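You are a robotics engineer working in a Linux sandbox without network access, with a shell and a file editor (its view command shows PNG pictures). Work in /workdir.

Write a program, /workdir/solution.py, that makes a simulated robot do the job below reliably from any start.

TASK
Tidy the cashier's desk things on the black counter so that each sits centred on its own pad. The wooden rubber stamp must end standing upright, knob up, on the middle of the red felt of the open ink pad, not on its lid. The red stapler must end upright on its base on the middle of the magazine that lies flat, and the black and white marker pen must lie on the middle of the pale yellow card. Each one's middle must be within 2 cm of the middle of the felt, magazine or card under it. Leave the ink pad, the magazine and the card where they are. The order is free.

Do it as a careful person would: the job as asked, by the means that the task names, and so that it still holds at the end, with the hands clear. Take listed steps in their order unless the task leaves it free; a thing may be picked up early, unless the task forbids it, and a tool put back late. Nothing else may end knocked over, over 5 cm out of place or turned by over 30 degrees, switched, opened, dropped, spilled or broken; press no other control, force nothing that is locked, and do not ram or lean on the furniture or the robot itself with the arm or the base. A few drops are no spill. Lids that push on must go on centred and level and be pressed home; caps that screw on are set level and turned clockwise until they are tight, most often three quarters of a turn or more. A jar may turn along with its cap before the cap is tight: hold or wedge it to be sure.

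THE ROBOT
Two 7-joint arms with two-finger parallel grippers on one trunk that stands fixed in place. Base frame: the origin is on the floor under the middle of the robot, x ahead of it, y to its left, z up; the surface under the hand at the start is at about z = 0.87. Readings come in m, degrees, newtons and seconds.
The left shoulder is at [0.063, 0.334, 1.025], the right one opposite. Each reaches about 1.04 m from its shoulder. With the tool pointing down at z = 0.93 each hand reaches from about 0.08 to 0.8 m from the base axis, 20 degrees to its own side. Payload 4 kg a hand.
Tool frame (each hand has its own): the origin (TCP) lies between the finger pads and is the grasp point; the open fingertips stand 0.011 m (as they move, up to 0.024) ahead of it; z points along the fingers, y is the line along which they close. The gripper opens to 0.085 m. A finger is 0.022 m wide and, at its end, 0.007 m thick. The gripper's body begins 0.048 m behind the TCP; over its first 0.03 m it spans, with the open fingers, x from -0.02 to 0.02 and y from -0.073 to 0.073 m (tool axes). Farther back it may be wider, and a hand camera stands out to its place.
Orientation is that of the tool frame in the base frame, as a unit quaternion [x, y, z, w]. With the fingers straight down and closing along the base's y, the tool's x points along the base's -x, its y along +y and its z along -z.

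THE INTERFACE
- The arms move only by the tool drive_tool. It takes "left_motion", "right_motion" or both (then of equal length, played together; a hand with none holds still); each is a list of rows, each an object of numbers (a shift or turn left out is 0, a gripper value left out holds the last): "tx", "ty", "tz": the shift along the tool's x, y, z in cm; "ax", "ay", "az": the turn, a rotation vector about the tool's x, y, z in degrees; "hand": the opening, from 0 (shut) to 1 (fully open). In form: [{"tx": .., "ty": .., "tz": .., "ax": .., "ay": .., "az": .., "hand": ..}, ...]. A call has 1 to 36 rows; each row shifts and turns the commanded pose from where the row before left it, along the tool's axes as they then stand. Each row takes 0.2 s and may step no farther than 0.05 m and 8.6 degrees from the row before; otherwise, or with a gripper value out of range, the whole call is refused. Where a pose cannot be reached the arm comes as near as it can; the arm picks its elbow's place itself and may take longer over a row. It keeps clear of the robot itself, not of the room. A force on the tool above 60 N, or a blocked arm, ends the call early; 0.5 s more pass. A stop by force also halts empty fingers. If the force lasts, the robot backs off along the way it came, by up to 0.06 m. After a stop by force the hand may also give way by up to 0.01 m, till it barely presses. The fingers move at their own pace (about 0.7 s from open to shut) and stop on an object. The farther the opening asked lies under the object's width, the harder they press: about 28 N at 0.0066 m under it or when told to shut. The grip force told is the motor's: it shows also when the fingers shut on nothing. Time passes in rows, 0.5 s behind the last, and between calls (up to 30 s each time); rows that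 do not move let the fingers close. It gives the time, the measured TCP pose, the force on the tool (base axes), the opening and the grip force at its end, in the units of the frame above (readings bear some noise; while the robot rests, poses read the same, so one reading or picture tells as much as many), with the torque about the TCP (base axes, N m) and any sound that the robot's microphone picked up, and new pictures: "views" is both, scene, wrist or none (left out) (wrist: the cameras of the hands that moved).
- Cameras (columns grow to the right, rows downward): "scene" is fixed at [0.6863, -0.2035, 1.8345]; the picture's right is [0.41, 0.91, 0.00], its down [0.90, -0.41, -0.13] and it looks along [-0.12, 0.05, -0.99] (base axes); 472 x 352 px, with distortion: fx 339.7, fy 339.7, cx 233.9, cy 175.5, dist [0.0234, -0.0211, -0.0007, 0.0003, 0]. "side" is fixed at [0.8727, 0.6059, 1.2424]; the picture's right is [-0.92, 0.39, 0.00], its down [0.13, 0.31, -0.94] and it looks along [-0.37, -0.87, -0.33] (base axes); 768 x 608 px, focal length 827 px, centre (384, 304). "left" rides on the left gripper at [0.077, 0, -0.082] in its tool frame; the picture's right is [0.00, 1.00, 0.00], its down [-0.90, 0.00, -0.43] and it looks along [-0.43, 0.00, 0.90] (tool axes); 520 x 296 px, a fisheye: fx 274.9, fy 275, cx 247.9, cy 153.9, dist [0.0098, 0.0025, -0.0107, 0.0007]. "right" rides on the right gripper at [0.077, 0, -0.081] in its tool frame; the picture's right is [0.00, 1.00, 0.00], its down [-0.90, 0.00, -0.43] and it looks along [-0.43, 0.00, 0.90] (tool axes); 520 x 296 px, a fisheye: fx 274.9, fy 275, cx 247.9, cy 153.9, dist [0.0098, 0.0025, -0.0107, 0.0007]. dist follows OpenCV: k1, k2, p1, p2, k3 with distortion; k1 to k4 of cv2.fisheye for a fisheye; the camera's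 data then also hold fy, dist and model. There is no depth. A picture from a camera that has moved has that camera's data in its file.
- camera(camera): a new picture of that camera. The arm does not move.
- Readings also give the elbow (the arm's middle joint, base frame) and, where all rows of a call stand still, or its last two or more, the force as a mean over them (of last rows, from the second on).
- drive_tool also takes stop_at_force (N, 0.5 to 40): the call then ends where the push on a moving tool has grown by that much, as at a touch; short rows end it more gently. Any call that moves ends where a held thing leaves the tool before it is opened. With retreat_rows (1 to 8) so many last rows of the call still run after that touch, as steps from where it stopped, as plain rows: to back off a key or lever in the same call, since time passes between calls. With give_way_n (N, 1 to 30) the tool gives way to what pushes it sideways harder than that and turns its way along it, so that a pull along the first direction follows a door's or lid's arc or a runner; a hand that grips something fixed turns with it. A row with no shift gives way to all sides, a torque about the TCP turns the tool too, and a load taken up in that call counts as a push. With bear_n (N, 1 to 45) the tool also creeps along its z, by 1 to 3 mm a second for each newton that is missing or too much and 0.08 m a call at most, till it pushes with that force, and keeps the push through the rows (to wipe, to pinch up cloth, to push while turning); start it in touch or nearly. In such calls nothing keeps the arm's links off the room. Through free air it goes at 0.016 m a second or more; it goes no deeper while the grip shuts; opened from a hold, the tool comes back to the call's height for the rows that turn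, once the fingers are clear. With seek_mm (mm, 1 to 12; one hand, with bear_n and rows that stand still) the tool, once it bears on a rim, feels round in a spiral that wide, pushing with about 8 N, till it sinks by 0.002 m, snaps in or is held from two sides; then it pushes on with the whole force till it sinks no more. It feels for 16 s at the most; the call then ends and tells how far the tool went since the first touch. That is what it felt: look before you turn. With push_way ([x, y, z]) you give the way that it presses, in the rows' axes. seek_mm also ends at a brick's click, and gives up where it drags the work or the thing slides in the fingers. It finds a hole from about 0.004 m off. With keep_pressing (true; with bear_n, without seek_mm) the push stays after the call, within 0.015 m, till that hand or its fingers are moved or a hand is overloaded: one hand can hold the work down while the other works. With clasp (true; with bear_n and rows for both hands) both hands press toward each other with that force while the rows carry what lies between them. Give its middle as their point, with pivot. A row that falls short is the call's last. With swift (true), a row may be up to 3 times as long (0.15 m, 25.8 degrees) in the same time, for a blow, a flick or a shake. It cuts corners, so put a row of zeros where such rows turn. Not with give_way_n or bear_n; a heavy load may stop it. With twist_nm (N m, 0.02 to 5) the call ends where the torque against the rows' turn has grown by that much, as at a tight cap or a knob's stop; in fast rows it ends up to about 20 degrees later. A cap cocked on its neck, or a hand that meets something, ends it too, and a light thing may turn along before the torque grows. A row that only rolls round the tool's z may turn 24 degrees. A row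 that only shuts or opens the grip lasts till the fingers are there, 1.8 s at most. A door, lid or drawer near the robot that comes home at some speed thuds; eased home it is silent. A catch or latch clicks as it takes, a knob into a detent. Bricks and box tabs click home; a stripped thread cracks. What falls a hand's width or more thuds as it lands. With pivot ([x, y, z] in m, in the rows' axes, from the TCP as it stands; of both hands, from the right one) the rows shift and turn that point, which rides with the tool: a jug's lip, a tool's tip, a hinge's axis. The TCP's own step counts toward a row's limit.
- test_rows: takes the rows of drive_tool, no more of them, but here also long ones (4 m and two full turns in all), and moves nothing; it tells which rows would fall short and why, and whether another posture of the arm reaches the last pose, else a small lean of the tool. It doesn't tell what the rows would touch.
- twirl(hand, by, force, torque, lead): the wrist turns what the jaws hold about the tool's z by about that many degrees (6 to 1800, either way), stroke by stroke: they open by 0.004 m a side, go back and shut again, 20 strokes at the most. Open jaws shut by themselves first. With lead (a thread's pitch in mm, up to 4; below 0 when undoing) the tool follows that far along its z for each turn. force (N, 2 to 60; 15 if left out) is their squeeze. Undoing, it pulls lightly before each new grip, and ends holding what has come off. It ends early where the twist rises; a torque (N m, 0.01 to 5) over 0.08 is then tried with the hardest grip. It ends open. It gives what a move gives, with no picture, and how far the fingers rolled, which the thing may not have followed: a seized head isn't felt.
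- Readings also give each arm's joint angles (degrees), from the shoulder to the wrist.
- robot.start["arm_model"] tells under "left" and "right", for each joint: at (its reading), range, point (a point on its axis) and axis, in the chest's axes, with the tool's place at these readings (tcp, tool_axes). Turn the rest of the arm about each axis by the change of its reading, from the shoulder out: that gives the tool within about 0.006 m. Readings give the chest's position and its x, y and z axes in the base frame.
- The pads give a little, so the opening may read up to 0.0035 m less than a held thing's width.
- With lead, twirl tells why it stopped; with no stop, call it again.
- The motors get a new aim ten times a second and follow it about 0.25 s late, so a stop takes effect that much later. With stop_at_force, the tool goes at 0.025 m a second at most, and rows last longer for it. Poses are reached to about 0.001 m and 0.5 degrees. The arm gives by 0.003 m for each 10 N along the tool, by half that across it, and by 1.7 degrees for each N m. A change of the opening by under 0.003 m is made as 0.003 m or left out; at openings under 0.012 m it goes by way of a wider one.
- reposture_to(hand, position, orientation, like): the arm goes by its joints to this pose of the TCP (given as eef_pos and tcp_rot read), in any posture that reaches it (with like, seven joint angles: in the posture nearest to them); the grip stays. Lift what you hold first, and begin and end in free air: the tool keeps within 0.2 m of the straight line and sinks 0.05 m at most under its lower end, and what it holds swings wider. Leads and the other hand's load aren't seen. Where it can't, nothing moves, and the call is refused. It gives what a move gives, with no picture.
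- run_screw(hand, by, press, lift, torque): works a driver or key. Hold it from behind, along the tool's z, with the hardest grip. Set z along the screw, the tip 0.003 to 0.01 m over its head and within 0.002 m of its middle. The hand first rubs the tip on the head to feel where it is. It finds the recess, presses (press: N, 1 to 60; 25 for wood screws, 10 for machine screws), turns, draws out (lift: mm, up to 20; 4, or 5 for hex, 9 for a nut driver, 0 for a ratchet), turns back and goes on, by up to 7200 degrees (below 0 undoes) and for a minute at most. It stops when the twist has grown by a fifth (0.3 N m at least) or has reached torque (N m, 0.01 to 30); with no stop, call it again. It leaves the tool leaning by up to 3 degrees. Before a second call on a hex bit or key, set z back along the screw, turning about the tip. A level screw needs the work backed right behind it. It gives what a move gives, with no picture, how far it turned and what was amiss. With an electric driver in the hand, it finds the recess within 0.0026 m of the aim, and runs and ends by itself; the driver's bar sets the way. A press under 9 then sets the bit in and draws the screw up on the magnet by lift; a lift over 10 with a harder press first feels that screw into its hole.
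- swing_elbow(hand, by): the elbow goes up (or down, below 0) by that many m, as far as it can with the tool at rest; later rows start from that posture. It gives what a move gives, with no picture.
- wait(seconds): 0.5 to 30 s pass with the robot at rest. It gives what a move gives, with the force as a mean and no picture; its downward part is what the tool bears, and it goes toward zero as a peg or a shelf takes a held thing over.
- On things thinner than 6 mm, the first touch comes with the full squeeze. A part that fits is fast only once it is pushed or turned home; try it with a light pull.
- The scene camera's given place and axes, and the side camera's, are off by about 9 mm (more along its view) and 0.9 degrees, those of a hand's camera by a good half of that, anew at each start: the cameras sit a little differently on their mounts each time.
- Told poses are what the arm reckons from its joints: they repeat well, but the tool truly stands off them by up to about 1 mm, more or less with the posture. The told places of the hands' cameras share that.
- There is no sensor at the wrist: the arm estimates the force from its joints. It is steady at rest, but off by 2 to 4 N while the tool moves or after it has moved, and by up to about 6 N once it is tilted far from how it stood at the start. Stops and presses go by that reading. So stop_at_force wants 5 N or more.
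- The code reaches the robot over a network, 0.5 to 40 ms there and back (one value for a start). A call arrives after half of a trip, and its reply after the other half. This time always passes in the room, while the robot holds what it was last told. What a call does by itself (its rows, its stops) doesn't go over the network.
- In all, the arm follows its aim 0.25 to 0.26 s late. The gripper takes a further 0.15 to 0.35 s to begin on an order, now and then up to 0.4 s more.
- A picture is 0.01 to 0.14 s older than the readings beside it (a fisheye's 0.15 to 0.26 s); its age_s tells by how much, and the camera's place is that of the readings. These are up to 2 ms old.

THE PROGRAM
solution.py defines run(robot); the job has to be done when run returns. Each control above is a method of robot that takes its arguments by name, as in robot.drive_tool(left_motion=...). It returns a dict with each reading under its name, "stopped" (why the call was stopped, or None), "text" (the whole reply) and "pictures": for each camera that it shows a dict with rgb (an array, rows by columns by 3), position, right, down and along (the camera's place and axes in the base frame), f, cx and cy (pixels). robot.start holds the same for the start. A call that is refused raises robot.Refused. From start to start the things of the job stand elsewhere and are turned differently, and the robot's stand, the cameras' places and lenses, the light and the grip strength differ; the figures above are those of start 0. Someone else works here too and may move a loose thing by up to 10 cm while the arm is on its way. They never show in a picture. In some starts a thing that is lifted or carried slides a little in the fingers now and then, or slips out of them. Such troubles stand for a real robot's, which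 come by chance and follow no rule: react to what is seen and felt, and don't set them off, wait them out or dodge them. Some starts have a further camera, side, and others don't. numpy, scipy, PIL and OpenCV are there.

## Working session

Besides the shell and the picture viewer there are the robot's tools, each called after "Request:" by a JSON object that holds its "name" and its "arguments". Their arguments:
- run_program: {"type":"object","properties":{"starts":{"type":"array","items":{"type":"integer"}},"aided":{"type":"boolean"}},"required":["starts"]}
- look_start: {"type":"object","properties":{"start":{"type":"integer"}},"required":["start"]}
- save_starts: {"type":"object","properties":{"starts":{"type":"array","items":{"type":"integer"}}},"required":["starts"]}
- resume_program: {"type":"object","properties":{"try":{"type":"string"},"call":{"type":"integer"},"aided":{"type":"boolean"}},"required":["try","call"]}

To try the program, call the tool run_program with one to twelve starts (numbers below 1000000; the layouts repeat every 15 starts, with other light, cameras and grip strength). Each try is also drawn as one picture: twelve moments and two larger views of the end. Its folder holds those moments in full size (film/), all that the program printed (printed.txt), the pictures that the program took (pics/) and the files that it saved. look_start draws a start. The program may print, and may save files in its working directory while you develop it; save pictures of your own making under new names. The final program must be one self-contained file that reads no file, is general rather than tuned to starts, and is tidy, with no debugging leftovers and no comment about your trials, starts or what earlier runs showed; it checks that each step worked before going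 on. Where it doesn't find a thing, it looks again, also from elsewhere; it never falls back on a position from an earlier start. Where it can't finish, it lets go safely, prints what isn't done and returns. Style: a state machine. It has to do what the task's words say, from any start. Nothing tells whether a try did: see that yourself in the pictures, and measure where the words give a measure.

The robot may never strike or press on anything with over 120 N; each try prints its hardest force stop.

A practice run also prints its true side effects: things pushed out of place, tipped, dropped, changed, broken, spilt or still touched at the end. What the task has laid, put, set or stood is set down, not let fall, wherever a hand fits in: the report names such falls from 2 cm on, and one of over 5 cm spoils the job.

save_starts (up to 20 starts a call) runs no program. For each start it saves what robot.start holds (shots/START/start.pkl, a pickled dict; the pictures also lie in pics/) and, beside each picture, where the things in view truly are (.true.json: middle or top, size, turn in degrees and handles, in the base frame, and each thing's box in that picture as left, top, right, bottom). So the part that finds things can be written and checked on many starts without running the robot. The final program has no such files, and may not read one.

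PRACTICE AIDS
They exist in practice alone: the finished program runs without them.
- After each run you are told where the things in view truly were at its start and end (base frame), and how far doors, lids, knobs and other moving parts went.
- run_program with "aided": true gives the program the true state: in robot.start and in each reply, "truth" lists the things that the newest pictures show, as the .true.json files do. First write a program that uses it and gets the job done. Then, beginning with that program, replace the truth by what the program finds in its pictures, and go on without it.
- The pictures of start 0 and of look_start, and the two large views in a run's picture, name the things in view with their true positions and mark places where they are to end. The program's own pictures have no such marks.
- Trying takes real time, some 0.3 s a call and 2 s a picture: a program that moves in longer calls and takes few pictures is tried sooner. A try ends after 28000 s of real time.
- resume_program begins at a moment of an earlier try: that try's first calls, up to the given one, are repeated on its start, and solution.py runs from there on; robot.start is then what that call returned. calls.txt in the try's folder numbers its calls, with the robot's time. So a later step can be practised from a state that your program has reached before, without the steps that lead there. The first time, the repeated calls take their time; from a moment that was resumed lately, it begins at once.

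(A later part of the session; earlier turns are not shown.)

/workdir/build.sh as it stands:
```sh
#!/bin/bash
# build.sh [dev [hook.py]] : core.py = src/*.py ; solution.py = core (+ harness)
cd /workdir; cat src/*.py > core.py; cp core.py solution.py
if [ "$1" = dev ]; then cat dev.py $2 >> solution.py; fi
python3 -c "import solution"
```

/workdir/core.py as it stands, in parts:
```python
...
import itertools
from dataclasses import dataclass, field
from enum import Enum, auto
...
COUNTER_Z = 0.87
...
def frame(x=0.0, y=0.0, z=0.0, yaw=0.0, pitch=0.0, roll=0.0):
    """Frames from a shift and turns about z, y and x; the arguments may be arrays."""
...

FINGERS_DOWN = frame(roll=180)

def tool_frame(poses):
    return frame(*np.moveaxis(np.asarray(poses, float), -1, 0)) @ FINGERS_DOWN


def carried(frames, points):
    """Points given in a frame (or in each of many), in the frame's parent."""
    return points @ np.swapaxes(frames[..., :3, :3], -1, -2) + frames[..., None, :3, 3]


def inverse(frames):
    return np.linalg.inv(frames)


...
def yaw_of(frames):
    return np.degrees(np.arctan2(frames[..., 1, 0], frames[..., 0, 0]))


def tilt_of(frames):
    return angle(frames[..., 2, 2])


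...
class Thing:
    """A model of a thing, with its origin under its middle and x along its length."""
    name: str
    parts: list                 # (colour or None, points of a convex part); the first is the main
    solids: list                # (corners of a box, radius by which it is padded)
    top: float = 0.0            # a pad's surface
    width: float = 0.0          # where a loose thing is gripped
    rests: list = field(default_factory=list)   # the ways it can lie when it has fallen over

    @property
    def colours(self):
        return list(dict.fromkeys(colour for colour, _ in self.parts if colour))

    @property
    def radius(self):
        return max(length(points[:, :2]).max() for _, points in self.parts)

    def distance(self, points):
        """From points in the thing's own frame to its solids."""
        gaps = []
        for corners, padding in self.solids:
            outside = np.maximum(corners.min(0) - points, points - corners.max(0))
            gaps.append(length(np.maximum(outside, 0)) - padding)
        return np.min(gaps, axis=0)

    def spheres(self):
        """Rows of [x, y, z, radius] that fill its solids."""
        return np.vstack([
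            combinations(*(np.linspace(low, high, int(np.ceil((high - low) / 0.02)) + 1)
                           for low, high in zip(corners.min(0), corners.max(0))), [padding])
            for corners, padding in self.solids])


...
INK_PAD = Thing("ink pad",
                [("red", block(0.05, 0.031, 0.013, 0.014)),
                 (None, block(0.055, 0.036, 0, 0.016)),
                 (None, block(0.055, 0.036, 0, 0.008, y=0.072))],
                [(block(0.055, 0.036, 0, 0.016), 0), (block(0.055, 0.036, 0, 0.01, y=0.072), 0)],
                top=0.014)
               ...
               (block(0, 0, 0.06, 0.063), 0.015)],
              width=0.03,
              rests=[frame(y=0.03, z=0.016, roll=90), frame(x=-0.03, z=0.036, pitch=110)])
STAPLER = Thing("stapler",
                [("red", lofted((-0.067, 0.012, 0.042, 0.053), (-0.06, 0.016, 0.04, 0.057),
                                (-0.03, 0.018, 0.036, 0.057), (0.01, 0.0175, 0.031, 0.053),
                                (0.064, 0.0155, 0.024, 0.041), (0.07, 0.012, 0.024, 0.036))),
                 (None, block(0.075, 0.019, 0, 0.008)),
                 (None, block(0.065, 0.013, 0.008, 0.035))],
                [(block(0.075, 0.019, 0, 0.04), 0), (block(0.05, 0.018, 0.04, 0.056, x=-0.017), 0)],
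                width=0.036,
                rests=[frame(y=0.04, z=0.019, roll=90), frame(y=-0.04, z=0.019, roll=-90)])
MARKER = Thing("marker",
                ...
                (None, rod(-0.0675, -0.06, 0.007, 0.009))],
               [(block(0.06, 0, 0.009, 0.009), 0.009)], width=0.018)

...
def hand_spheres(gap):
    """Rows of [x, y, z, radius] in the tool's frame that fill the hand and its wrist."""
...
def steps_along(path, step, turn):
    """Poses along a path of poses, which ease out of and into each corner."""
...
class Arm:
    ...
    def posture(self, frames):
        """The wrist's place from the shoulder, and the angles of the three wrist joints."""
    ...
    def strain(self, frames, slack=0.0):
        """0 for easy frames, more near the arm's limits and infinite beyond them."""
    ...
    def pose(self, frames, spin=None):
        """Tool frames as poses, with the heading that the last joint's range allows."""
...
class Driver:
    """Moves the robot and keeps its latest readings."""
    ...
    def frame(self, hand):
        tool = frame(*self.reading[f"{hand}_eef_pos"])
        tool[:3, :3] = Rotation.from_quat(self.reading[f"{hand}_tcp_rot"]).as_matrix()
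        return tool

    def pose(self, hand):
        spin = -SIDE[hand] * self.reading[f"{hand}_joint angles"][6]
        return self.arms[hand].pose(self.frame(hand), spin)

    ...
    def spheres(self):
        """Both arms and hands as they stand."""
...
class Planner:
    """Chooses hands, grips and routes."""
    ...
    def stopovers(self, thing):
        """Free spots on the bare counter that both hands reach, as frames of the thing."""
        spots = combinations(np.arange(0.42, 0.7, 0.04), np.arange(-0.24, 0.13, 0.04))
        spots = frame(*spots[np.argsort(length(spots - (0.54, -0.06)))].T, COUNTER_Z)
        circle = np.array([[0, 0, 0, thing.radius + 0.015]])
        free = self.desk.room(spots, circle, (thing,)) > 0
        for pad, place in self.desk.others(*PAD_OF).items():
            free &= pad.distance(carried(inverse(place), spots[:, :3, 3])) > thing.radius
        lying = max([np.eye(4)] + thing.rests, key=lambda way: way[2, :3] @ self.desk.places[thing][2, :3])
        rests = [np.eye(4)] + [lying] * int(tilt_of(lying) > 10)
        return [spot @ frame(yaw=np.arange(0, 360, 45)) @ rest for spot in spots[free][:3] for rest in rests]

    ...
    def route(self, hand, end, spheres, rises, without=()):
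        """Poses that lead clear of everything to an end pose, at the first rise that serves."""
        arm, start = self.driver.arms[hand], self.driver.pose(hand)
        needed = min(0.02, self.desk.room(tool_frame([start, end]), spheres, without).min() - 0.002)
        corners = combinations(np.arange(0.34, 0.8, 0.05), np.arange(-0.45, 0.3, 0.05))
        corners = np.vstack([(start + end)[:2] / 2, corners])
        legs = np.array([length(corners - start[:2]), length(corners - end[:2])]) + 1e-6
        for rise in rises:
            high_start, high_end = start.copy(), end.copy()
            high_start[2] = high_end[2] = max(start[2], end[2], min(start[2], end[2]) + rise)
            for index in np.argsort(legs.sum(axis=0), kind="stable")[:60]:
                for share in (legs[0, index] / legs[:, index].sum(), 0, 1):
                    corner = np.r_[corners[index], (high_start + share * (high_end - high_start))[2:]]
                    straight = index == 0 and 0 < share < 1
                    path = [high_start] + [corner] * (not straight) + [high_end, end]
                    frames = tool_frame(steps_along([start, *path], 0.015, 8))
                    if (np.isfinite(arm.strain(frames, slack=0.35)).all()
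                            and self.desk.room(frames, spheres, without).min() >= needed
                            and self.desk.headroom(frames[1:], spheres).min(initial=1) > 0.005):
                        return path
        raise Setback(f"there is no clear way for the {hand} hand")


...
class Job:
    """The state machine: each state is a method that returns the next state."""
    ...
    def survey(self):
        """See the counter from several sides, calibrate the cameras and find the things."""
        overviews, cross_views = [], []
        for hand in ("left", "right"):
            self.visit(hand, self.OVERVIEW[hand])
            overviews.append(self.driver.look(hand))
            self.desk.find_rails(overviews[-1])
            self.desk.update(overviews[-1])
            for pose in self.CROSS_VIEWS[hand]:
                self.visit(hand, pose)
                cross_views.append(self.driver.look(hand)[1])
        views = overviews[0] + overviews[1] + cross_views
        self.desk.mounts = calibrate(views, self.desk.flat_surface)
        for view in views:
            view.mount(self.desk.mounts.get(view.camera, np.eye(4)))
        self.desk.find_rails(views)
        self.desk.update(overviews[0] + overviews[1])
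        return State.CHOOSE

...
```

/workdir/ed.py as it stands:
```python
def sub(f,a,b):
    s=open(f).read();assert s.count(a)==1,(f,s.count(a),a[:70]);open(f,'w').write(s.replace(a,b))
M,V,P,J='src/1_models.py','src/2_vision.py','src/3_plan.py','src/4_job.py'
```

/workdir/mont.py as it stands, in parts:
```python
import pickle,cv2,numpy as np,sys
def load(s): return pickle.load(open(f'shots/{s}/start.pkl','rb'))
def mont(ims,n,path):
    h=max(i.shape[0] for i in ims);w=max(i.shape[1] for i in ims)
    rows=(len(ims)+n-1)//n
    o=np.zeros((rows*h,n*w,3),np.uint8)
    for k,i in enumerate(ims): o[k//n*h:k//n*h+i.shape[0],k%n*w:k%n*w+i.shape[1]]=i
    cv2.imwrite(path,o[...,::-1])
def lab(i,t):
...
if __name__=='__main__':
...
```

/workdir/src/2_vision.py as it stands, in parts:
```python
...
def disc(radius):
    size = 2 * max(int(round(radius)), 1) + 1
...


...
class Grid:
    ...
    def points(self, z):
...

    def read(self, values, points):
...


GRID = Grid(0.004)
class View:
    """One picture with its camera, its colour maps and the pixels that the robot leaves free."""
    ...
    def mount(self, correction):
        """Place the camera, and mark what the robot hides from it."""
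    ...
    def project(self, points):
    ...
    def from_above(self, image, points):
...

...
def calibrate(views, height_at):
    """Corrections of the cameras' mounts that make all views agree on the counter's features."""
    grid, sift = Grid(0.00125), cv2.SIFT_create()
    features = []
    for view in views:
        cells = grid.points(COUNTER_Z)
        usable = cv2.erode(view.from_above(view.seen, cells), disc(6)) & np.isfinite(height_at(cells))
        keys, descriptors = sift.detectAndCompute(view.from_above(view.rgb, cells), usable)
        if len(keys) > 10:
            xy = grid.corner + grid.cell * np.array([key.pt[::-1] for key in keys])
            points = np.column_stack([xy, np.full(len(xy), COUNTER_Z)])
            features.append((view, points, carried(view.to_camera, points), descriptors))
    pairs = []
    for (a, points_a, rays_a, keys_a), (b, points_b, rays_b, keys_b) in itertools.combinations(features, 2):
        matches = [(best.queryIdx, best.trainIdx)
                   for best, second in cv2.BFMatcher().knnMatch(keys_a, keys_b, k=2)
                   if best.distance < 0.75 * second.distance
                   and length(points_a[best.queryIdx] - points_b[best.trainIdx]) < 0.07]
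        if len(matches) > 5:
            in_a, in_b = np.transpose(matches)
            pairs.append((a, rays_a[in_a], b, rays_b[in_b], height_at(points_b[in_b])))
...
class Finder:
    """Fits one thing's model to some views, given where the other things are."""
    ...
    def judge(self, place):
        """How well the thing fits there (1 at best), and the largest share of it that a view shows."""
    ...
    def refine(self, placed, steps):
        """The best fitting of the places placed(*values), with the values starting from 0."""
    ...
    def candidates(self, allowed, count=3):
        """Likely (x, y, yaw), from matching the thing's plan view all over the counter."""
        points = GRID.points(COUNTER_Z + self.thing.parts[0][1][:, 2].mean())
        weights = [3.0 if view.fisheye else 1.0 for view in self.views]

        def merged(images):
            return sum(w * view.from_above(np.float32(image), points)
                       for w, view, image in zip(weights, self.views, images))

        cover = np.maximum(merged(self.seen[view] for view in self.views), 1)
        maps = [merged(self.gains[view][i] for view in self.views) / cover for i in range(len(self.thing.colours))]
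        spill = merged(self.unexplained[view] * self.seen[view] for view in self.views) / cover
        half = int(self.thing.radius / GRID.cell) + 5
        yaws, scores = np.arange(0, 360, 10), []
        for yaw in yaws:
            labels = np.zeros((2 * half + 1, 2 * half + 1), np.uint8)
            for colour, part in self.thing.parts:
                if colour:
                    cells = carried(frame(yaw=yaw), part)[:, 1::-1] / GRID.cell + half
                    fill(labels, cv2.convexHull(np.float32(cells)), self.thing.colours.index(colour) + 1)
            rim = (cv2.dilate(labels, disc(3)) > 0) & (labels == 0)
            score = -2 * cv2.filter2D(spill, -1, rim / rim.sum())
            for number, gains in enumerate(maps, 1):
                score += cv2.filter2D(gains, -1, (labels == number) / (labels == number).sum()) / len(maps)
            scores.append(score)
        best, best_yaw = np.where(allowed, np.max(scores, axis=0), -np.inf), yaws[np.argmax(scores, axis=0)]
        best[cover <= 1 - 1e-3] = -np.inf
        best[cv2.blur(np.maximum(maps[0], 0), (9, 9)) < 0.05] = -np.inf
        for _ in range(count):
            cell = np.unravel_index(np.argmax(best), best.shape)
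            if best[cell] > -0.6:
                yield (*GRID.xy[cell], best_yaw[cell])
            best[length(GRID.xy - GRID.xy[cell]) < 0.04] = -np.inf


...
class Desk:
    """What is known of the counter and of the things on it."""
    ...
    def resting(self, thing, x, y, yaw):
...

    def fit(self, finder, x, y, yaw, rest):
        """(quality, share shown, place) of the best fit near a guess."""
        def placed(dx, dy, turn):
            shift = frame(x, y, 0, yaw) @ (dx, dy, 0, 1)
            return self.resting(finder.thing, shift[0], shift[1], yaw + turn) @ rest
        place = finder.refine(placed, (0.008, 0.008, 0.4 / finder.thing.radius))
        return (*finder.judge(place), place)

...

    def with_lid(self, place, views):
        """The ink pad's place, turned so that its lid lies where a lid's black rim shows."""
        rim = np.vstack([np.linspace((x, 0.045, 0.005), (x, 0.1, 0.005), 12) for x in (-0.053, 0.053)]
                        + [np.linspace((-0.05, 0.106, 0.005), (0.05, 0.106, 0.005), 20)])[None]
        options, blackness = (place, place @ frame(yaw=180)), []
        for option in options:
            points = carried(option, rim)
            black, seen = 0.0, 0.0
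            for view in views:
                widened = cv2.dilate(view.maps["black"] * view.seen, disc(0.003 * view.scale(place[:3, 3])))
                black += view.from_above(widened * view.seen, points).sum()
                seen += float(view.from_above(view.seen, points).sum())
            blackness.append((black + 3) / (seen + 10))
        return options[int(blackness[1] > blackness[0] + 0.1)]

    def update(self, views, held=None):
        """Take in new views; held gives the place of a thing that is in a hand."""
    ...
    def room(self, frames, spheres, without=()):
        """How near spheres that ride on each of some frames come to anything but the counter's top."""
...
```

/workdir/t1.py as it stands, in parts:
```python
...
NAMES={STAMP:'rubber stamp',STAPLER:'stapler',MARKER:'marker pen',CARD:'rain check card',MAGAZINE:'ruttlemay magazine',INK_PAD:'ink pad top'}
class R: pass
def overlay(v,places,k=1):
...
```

```bash
cd /workdir; head -14 runs/005_start0/trace.txt | cut -c1-260; python3 - <<'E'
from t1 import *
np.set_printoptions(precision=3,suppress=True,linewidth=150)
r=R();r.start=load(0);d=Driver(r)
for h,a in d.arms.items():
    for p in (a.parked,Job.OVERVIEW[h],*Job.CROSS_VIEWS[h]):
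        T=tool_frame(p);print(h,p,a.posture(T),a.strain(T),a.pose(T))
E
```

```text
== PREPARE t=0.0
   r 3 -> 0.3801 -0.3776 1.2100 -180 0 0 gap 0.0852 F 0.1 -0.1 -0.1 J 66 16 103 76 -17 107 -147  
   l 4 -> 0.3704 0.0644 1.2099 -180 0 -0 gap 0.0852 F 0.7 -0.1 1.8 J 40 15 -1 59 0 106 140  
   l 27 -> 0.3202 0.3602 1.2100 -0 0 -0 gap 0.0852 F 0.9 -0.6 2.3 J 20 -7 22 82 3 104 3  
   l 2 -> 0.3202 0.3605 1.2099 0 -0 0 gap 0.0852 F 0.5 -0.7 1.8 J 20 -7 22 82 3 104 2  
   r 27 -> 0.3204 -0.3601 1.2101 0 0 -0 gap 0.0852 F 0.9 -0.4 0.3 J 118 10 142 83 -7 105 22  
   r 2 -> 0.3194 -0.3598 1.2099 -0 0 -0 gap 0.0852 F 0.1 0.5 1.6 J -11 -6 -3 82 -0 104 7  
== SURVEY t=23.3
   l 14 -> 0.5795 0.0395 1.2010 0 -25 -0 gap 0.0852 F 0.1 0.1 1.3 J 40 25 6 51 11 83 -34  
   look0 stamp e3,6,1 q73 s91 | stapl e7,4,-0 q80 s100 | marke e7,-40,179 q73 s100 | card e7,5,1 q84 s100 | magaz e7,1,-0 q88 s100 | ink p e5,6,-0 q78 s100
   !! Setback('there is no clear way for the left hand')
== RECOVER t=27.8
== PREPARE t=27.8
   l 7 -> 0.3797 0.0396 1.2102 0 -25 -0 gap 0.0852 F -2.1 1.4 2.4 J 56 5 -0 77 21 84 -56  
right [ 0.32 -0.36  1.21  0.    0.    0.  ] (array([ 0.255, -0.028,  0.495]), np.float64(-7.192760779168992e-15), np.float64(104.11253760997234), np.float64(6.199585861540076)) 0.019339686462546194 [ 0.32 -0.36  1.21  0.    0.   -0.  ]
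right (0.58, -0.25, 1.2, 0, -25, 0) (array([0.384, 0.082, 0.456]), np.float64(-5.300487981143273), np.float64(73.38400727541469), np.float64(-12.506515515076174)) 0.0 [  0.58  -0.25   1.2    0.   -25.    -0.  ]
right (0.58, -0.1, 1.08, 100, -10, -5) (array([0.498, 0.175, 0.359]), np.float64(9.078025976682886), np.float64(82.72522722649143), np.float64(80.83821505715775)) 0.0 [  0.58  -0.1    1.08 100.   -10.    -5.  ]
right (0.58, -0.12, 1.08, -80, -10, 5) (array([0.479, 0.26 , 0.359]), np.float64(-11.0528657688818), np.float64(89.67295218194215), np.float64(-107.98734350489323)) 0.0 [  0.58  -0.12   1.08 -80.   -10.     5.  ]
left [0.32 0.36 1.21 0.   0.   0.  ] (array([0.257, 0.026, 0.495]), np.float64(-7.095080267076658e-15), np.float64(104.09253735569528), np.float64(-5.78798993654286)) 0.01865059177483821 [ 0.32  0.36  1.21  0.    0.   -0.  ]
left (0.58, 0.04, 1.2, 0, -25, 0) (array([ 0.386, -0.294,  0.456]), np.float64(14.936578975915198), np.float64(83.71110327449325), np.float64(36.31184844953732)) 0.0 [  0.58   0.04   1.2    0.   -25.    -0.  ]
left (0.58, 0.02, 1.08, 80, -10, -5) (array([ 0.481, -0.362,  0.359]), np.float64(11.348978013307478), np.float64(100.15605843109599), np.float64(114.52918038405635)) 0.1766395036067162 [  0.58   0.02   1.08  80.   -10.    -5.  ]
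left (0.58, 0.0, 1.08, -100, -10, 5) (array([ 0.499, -0.277,  0.359]), np.float64(-7.7840177271490605), np.float64(86.71944221107644), np.float64(-70.47525702421409)) 0.0 [   0.58    0.      1.08 -100.    -10.      5.  ]
```

```bash
cd /workdir; cat > rp.py <<'E'
from t1 import *
np.set_printoptions(precision=3,suppress=True,linewidth=150)
BY={t.name:t for t in NAMES}
class Rep:
    def __init__(s,run):
        s.L=pickle.load(open(f'runs/{run}/log.pkl','rb'));r=R();r.start=s.L['start'];s.d=Driver(r);s.k=Desk();s.k.mounts=s.L['mounts'];s.k.past_near_rail,s.k.before_far_rail=s.L['rails'];s.p=Planner(s.k,s.d);s.n=len(s.L['looks'])
    def views(s,i):
        l=s.L['looks'][i];s.d.reading=l['reading'];vs=[View(c,l['reading']['pictures'][c],s.d.spheres()) for c in('scene',l['hand'])]
        for v in vs:v.mount(s.k.mounts.get(v.camera,np.eye(4)))
        s.held={BY[l['held'][0]]:s.d.frame(l['hand'])@l['held'][1]} if l['held'] else {}
        s.hand=l['hand'];s.truth={t['name']+(' top' if 'top' in t else ''):t for t in l['reading'].get('truth',[])}
        return vs
    def places(s,i): return {BY[n]:p for n,p in s.L['looks'][min(i,s.n-1)]['places'].items()}
    def step(s,i):
        vs=s.views(i);s.k.places=s.places(i);s.k.update(vs,s.held);return vs
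    def show(s,v):
        im=overlay(v,{**s.k.places,**s.held});k=s.k
        for m in((k.from_goods>0)&(k.from_goods<.005),abs(k.inside_rails)<.002):
            if m.any():
                for u in v.project(GRID.points(.87)[m]):cv2.circle(im,u.astype(int).tolist(),0,(255,0,0))
        return im
if __name__=='__main__':
    ims=[]
    for a in sys.argv[1:]:
        if '_' in a:r=Rep(a);continue
        i=int(a.rstrip('sh'));vs=r.step(i)
        ims+=[lab(r.show(v),i) for v in (vs[:1] if a[-1]=='s' else vs[1:] if a[-1]=='h' else vs)]
    mont(ims,min(len(ims),3 if len(ims)!=4 else 2),'tmp/a.png')
E
python3 rp.py 005_start0 0; python3 - <<'E'
from rp import *
r=Rep('005_start0');r.step(0);a=r.d.arms['left']
F=tool_frame(steps_along([r.d.pose('left'),np.array(Job.CROSS_VIEWS['left'][0])+(0,0,.12,0,0,0)],.015,8))
print(a.strain(F,.35),a.posture(F)[2],r.k.room(F,hand_spheres(.085)))
E
```

```text
[0.    0.    0.    0.026 0.269 0.764 2.105   inf   inf   inf   inf   inf   inf   inf   inf] [ 83.833  85.548  89.946  94.493  99.212 104.193 109.701 116.941 123.531 124.648 125.614 126.42  127.066 127.551 127.701] [0.159 0.163 0.167 0.171 0.175 0.179 0.183 0.183 0.179 0.175 0.171 0.167 0.167 0.163 0.163]
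```

View /workdir/tmp/a.png

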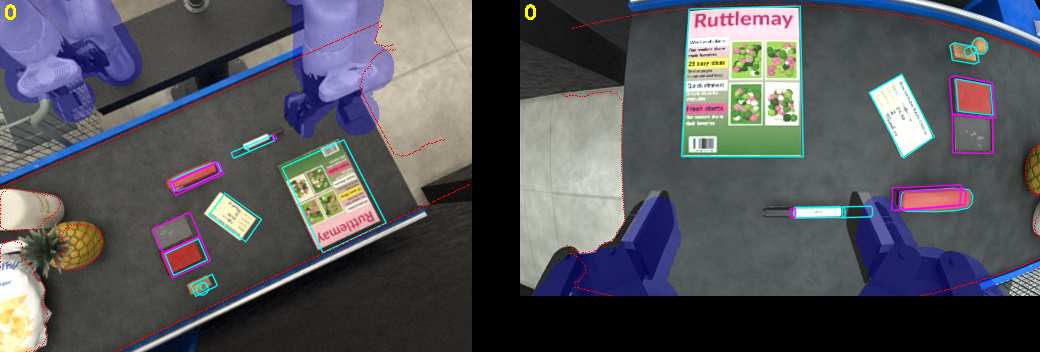

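```bash
cd /workdir; python3 - <<'E'
from ed import *
sub(P,'''            high_start[2] = high_end[2] = max(start[2], end[2], min(start[2], end[2]) + rise)
''','''            high_start[2], high_end[2] = np.maximum((start[2], end[2]), min(start[2], end[2]) + rise)
''')
sub(J,'''            self.desk.update(overviews[-1])
''','''            self.desk.update(overviews[-1][1:])
''')
sub(J,'''        self.desk.update(overviews[0] + overviews[1])
''','''        self.desk.places.clear()
        self.desk.update(overviews[0] + overviews[1])
''')
s=open(V).read();a=s.index('    def fit(self, finder');b=s.index('    def with_lid')
s=s[:a]+'''    def fit(self, finder, guess, rest):
        """(quality, share shown, place) of the best fit near a level frame, for one way to rest."""
        def placed(dx, dy, turn):
            level = guess @ frame(dx, dy, 0, turn)
            return self.resting(finder.thing, *level[:2, 3], yaw_of(level)) @ rest

        place = finder.refine(placed, (0.008, 0.008, 0.4 / finder.thing.radius))
        return (*finder.judge(place), place)

    def locate(self, thing, views, others):
        """Where a thing is now: near where it was, elsewhere, or None."""
        finder, fits = Finder(thing, views, others), [(0, 0, None)]

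        def best():
            return max(fits, key=lambda fit: fit[0])

        if thing in self.places:
            before = self.places[thing]
            if finder.judge(before)[1] < 0.3:
                return before
            rest = thing.rest_of(before)
            fits.append(self.fit(finder, before @ inverse(rest), rest))
            if thing is STAPLER and fits[-1][1] > 0.9:
                fits.append(self.fit(finder, before @ inverse(rest) @ frame(yaw=180), rest))
        if best()[0] < self.GOOD_FIT:
            for x, y, yaw in finder.candidates(self.inside_rails > 0):
                for rest in thing.rests:
                    if best()[0] < self.GOOD_FIT:
                        to_middle = frame(*carried(rest, thing.parts[0][1]).mean(axis=0)[:2])
                        guesses = frame(x, y, 0, yaw + np.array(thing.confusable)) @ inverse(to_middle)
                        found = [self.fit(finder, guess, rest) for guess in guesses]
                        fits += [fit for fit in found if self.is_plausible(thing, *fit)]
        quality, _, place = best()
        if quality < self.LEAST_FIT:
            return None
        return self.with_lid(place, views) if thing is INK_PAD else place

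    def is_plausible(self, thing, quality, shown, place):
        """A new find has to be mostly in view, and to fit very well if it lies among the goods."""
        among_goods = GRID.read(self.from_goods, carried(place, thing.parts[0][1])).min() < 0.01
        return shown > 0.6 and (quality > 0.85 or not among_goods)

'''+s[b:]
open(V,'w').write(s)
sub(V,'''        """Likely (x, y, yaw), from matching the thing's plan view all over the counter."""
        points = GRID.points(COUNTER_Z + self.thing.parts[0][1][:, 2].mean())
''','''        """Likely (x, y, yaw) of the main part, from matching the thing's plan all over the counter."""
        middle = self.thing.parts[0][1].mean(axis=0)
        points = GRID.points(COUNTER_Z + middle[2])
''')
sub(V,'carried(frame(yaw=yaw), part)','carried(frame(yaw=yaw), part - middle)')
sub(V,'''        best[cover <= 1 - 1e-3] = -np.inf
''','')
sub(M,'''    rests: list = field(default_factory=list)   # the ways it can lie when it has fallen over
''','''    rests: tuple = (UPRIGHT,)   # the ways in which it can stand or lie
    confusable: tuple = (0,)    # turns under which it looks much the same
''')
sub(M,'''FINGERS_DOWN = frame(roll=180)''','''UPRIGHT = frame()
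FINGERS_DOWN = frame(roll=180)''')
sub(M,'import dataclass, field','import dataclass')
sub(M,'''    def distance(self, points):''','''    def rest_of(self, place):
        return max(self.rests, key=lambda rest: rest[2, :3] @ place[2, :3])

    def distance(self, points):''')
sub(M,'''              width=0.03,
              rests=[frame(y=0.03, z=0.016, roll=90), frame(x=-0.03, z=0.036, pitch=110)])''','''              width=0.03, confusable=(0, 90, 180, 270),
              rests=(UPRIGHT, frame(y=0.03, z=0.016, roll=90), frame(x=-0.03, z=0.036, pitch=110)))''')
sub(M,'''                width=0.036,
                rests=[frame(y=0.04, z=0.019, roll=90), frame(y=-0.04, z=0.019, roll=-90)])''','''                width=0.036, confusable=(0, 180),
                rests=(UPRIGHT, frame(y=0.04, z=0.019, roll=90), frame(y=-0.04, z=0.019, roll=-90)))''')
sub(M,'''0.009)], width=0.018)''','''0.009)], width=0.018, confusable=(0, 180))''')
sub(P,'''        lying = max([np.eye(4)] + thing.rests, key=lambda way: way[2, :3] @ self.desk.places[thing][2, :3])
        rests = [np.eye(4)] + [lying] * int(tilt_of(lying) > 10)
''','''        lying = thing.rest_of(self.desk.places[thing])
        rests = [UPRIGHT] if lying is UPRIGHT else [UPRIGHT, lying]
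''')
E
./build.sh dev; python3 t1.py 0 40 | awk -F'|' '{print NR-1,$0}' | grep -E -- '---|[0-9]{3},|q0\.[67]|T' | cut -c1-200
```

```text
2 2 stamp -23, 10, -2 q0.96|stapl -26, 11,  1 q0.97|marke -26, 10, -1 q0.79|card -26, 11,  1 q0.99|magaz -24, 13, -0 q0.98|ink p -23,  9,  0 q0.98 0.300 0.856 1.5s
3 3 stamp  -2, -4,  1 q0.96|stapl  -3,-13,  1 q0.97|marke  -4, -6, -2 q0.78|card  -4, -6,  1 q0.98|magaz  -5, -4,  0 q0.97|ink p   1, -6, -0 q0.99 0.324 0.876 1.5s
6 6 stamp -10, -3,  4 q0.94|stapl  -6,  0, -1 q0.98|marke  -6,  1, -1 q0.87|card  -5, -1, -2 q0.98|magaz ---|ink p -13, -4, -0 q0.99 0.312 0.856 1.5s
10 10 stamp   9,-15,  3 q0.96|stapl  -5,-12, -0 q0.96|marke   5,-11, -0 q0.79|card  -2, -8, -0 q0.99|magaz   6, -5, -0 q0.99|ink p   6,-16, -0 q1.00 0.320 0.884 1.6s
12 12 stamp  -4,  7,  4 q0.95|stapl  -1, 11, -1 q0.98|marke 121,-643, 36 q0.63|card   2, 10, -0 q0.95|magaz  -6,  1,  0 q0.97|ink p  -5, 12, -0 q0.97 0.324 0.868 1.5s
18 18 stamp -11, -2,  2 q0.92|stapl  -0,  4,  0 q0.96|marke  -3,  1, -2 q0.70|card  -6, -5,  1 q0.97|magaz -13, -5, -0 q0.94|ink p  -6,  4,  1 q0.97 0.326 0.864 1.6s
22 22 stamp  -2, 25,  1 q0.92|stapl   2, 26,  1 q0.95|marke  -2, 28,  3 q0.83|card 418,188,-79 q0.72|magaz ---|ink p  -1, 29, -1 q0.97 0.324 0.866 1.6s
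25 25 stamp -29, -6,  3 q0.95|stapl ---|marke -28, -4, -0 q0.80|card ---|magaz -29,-11, -1 q0.96|ink p -27, -4, -0 q0.97 0.300 0.848 2.0s
26 26 stamp  -0, 15,  1 q0.96|stapl  -2, 14,  0 q0.99|marke  24,-649, 80 q0.68|card  -1, 16,  0 q0.99|magaz   1, 17, -0 q0.98|ink p  -1, 16, -0 q0.99 0.320 0.872 1.7s
30 30 stamp  15,  1, -1 q0.95|stapl   9, -3,175 q0.95|marke   7, -1, -6 q0.78|card  12, -1,  1 q0.99|magaz   5,  4,  1 q0.98|ink p  16, -1,  1 q0.99 0.340 0.893 1.7s
33 33 stamp  -7,  5, -3 q0.92|stapl  -5,  9, -0 q0.97|marke  -6,  8, -1 q0.77|card  -5,  4,  0 q0.96|magaz  -6,  3, -0 q0.95|ink p  -8,  6, -1 q0.97 0.320 0.864 1.8s
35 35 stamp  -3, -2,  1 q0.95|stapl  -7,  3, -1 q0.95|marke  -4,  4, -2 q0.78|card  -2,  1, -1 q0.98|magaz   1, -1, -0 q0.98|ink p  -4, -2, -1 q0.99 0.372 0.928 1.7s
38 38 stamp  15, 20,  3 q0.98|stapl  15, 22, -1 q0.97|marke  13, 26, -1 q0.91|card ---|magaz  19, 24, -0 q0.99|ink p  12, 18, -0 q0.99 0.332 0.889 1.6s
```

Request:
{"name": "run_program", "arguments": {"starts": [0], "aided": true}}

```text
start 0: the program crashed; ended at 65 s after 20 calls; force stops 0; side effects: none; picture: runs/006_start0/film.png
truly, at the start (base frame, m): rubber stamp middle [0.807, -0.356, 0.909], turned 90.0 degrees; ink pad top [0.716, -0.37, 0.884], turned 90.0 degrees; stapler middle [0.527, -0.255, 0.886], turned 90.0 degrees; ruttlemay magazine middle [0.73, 0.08, 0.873], turned 90.0 degrees; marker pen middle [0.51, -0.024, 0.879], turned 90.0 degrees; rain check card middle [0.672, -0.202, 0.87], turned -151.0 degrees; lid middle [0.445, -0.665, 1.123], turned -170.0 degrees; stapler arm middle [0.527, -0.254, 0.911], turned to -0.0 degrees (shut 0.0, open 9.0); buttermilk bottle middle [0.445, -0.665, 0.999], turned -170.0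 degrees; pineapple middle [0.57, -0.6, 1.005], turned 90.0 degrees; ink pad middle [0.68, -0.37, 0.878], turned 90.0 degrees
truly, at the end (base frame, m): rubber stamp middle [0.807, -0.356, 0.909], turned 90.0 degrees; ink pad top [0.716, -0.37, 0.884], turned 90.0 degrees; stapler middle [0.527, -0.255, 0.886], turned 90.0 degrees; ruttlemay magazine middle [0.73, 0.08, 0.873], turned 90.0 degrees; marker pen middle [0.51, -0.024, 0.879], turned 90.0 degrees; rain check card middle [0.672, -0.202, 0.87], turned -151.0 degrees; stapler arm middle [0.527, -0.254, 0.911], turned to -0.0 degrees (shut 0.0, open 9.0); ink pad middle [0.68, -0.37, 0.878], turned 90.0 degrees
truly, parts that move: stapler arm turns from 0 (shut) to 9 (open) degrees: -0 at the start, -0 to -0 on the way, -0 at the end
solution.py:517: RuntimeWarning: invalid value encountered in subtract
  misses = np.vstack([on_surface(a.told @ mounts[a.camera], rays_a, heights)
Traceback (most recent call last):
  File "solution.py", line 1281, in run
    try:job.run()
        ~~~~~~~^^
  File "solution.py", line 1011, in run
    state = getattr(self, state.name.lower())()
  File "solution.py", line 1243, in g
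    try:r=o()
          ~^^
  File "solution.py", line 1089, in survey
    self.desk.mounts = calibrate(views, self.desk.flat_surface)
                       ~~~~~~~~~^^^^^^^^^^^^^^^^^^^^^^^^^^^^^^^
  File "solution.py", line 522, in calibrate
    return corrections(optimize.least_squares(residuals, np.zeros(6 * len(cameras))).x)
                       ~~~~~~~~~~~~~~~~~~~~~~^^^^^^^^^^^^^^^^^^^^^^^^^^^^^^^^^^^^^^^
ValueError: Residuals are not finite in the initial point.
```

```bash
cd /workdir; python3 - <<'E'
from ed import *
s=open(V).read();a=s.index('    features = []\n');b=s.index('    pairs = []')
s=s[:a]+'''    cells, features = grid.points(COUNTER_Z), []
    for view in views:
        usable = cv2.erode(view.from_above(view.seen, cells), disc(6))
        keys, descriptors = sift.detectAndCompute(view.from_above(view.rgb, cells), usable)
        xy = grid.corner + grid.cell * np.reshape([key.pt[::-1] for key in keys], (-1, 2))
        points = np.column_stack([xy, np.full(len(xy), COUNTER_Z)])
        flat = np.isfinite(height_at(points))
        if flat.sum() > 10:
            features.append((view, points[flat], carried(view.to_camera, points[flat]), descriptors[flat]))
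'''+s[b:]
open(V,'w').write(s)
E
./build.sh dev; wc -l src/*
```

```text
  345 src/1_models.py
  452 src/2_vision.py
  160 src/3_plan.py
  269 src/4_job.py
 1226 total
```

Request:
{"name": "run_program", "arguments": {"starts": [0], "aided": true}}

```text
start 0: the program ran to its end; ended at 252 s after 89 calls; force stops 0; side effects: none; picture: runs/007_start0/film.png
truly, at the start (base frame, m): rubber stamp middle [0.807, -0.356, 0.909], turned 90.0 degrees; ink pad top [0.716, -0.37, 0.884], turned 90.0 degrees; stapler middle [0.527, -0.255, 0.886], turned 90.0 degrees; ruttlemay magazine middle [0.73, 0.08, 0.873], turned 90.0 degrees; marker pen middle [0.51, -0.024, 0.879], turned 90.0 degrees; rain check card middle [0.672, -0.202, 0.87], turned -151.0 degrees; lid middle [0.445, -0.665, 1.123], turned -170.0 degrees; stapler arm middle [0.527, -0.254, 0.911], turned to -0.0 degrees (shut 0.0, open 9.0); buttermilk bottle middle [0.445, -0.665, 0.999], turned -170.0 degrees; pineapple middle [0.57, -0.6, 1.005], turned 90.0 degrees; ink pad middle [0.68, -0.37, 0.878], turned 90.0 degrees
truly, at the end (base frame, m): rubber stamp middle [0.717, -0.37, 0.923], turned 89.0 degrees; ink pad top [0.716, -0.37, 0.884], turned 90.0 degrees; stapler middle [0.731, 0.072, 0.893], turned 105.0 degrees; ruttlemay magazine middle [0.73, 0.08, 0.873], turned 90.0 degrees; marker pen middle [0.672, -0.203, 0.879], turned 29.0 degrees; rain check card middle [0.672, -0.202, 0.87], turned -151.0 degrees; stapler arm middle [0.731, 0.073, 0.918], turned to -0.0 degrees (shut 0.0, open 9.0); ink pad middle [0.68, -0.37, 0.878], turned 90.0 degrees
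truly, parts that move: stapler arm turns from 0 (shut) to 9 (open) degrees: -0 at the start, -0 to -0 on the way, -0 at the end
done: the stamp is 3 mm from the middle of the ink pad
done: the stapler is 9 mm from the middle of the magazine
NOT done: the marker is not seen upright on the middle of the card
```

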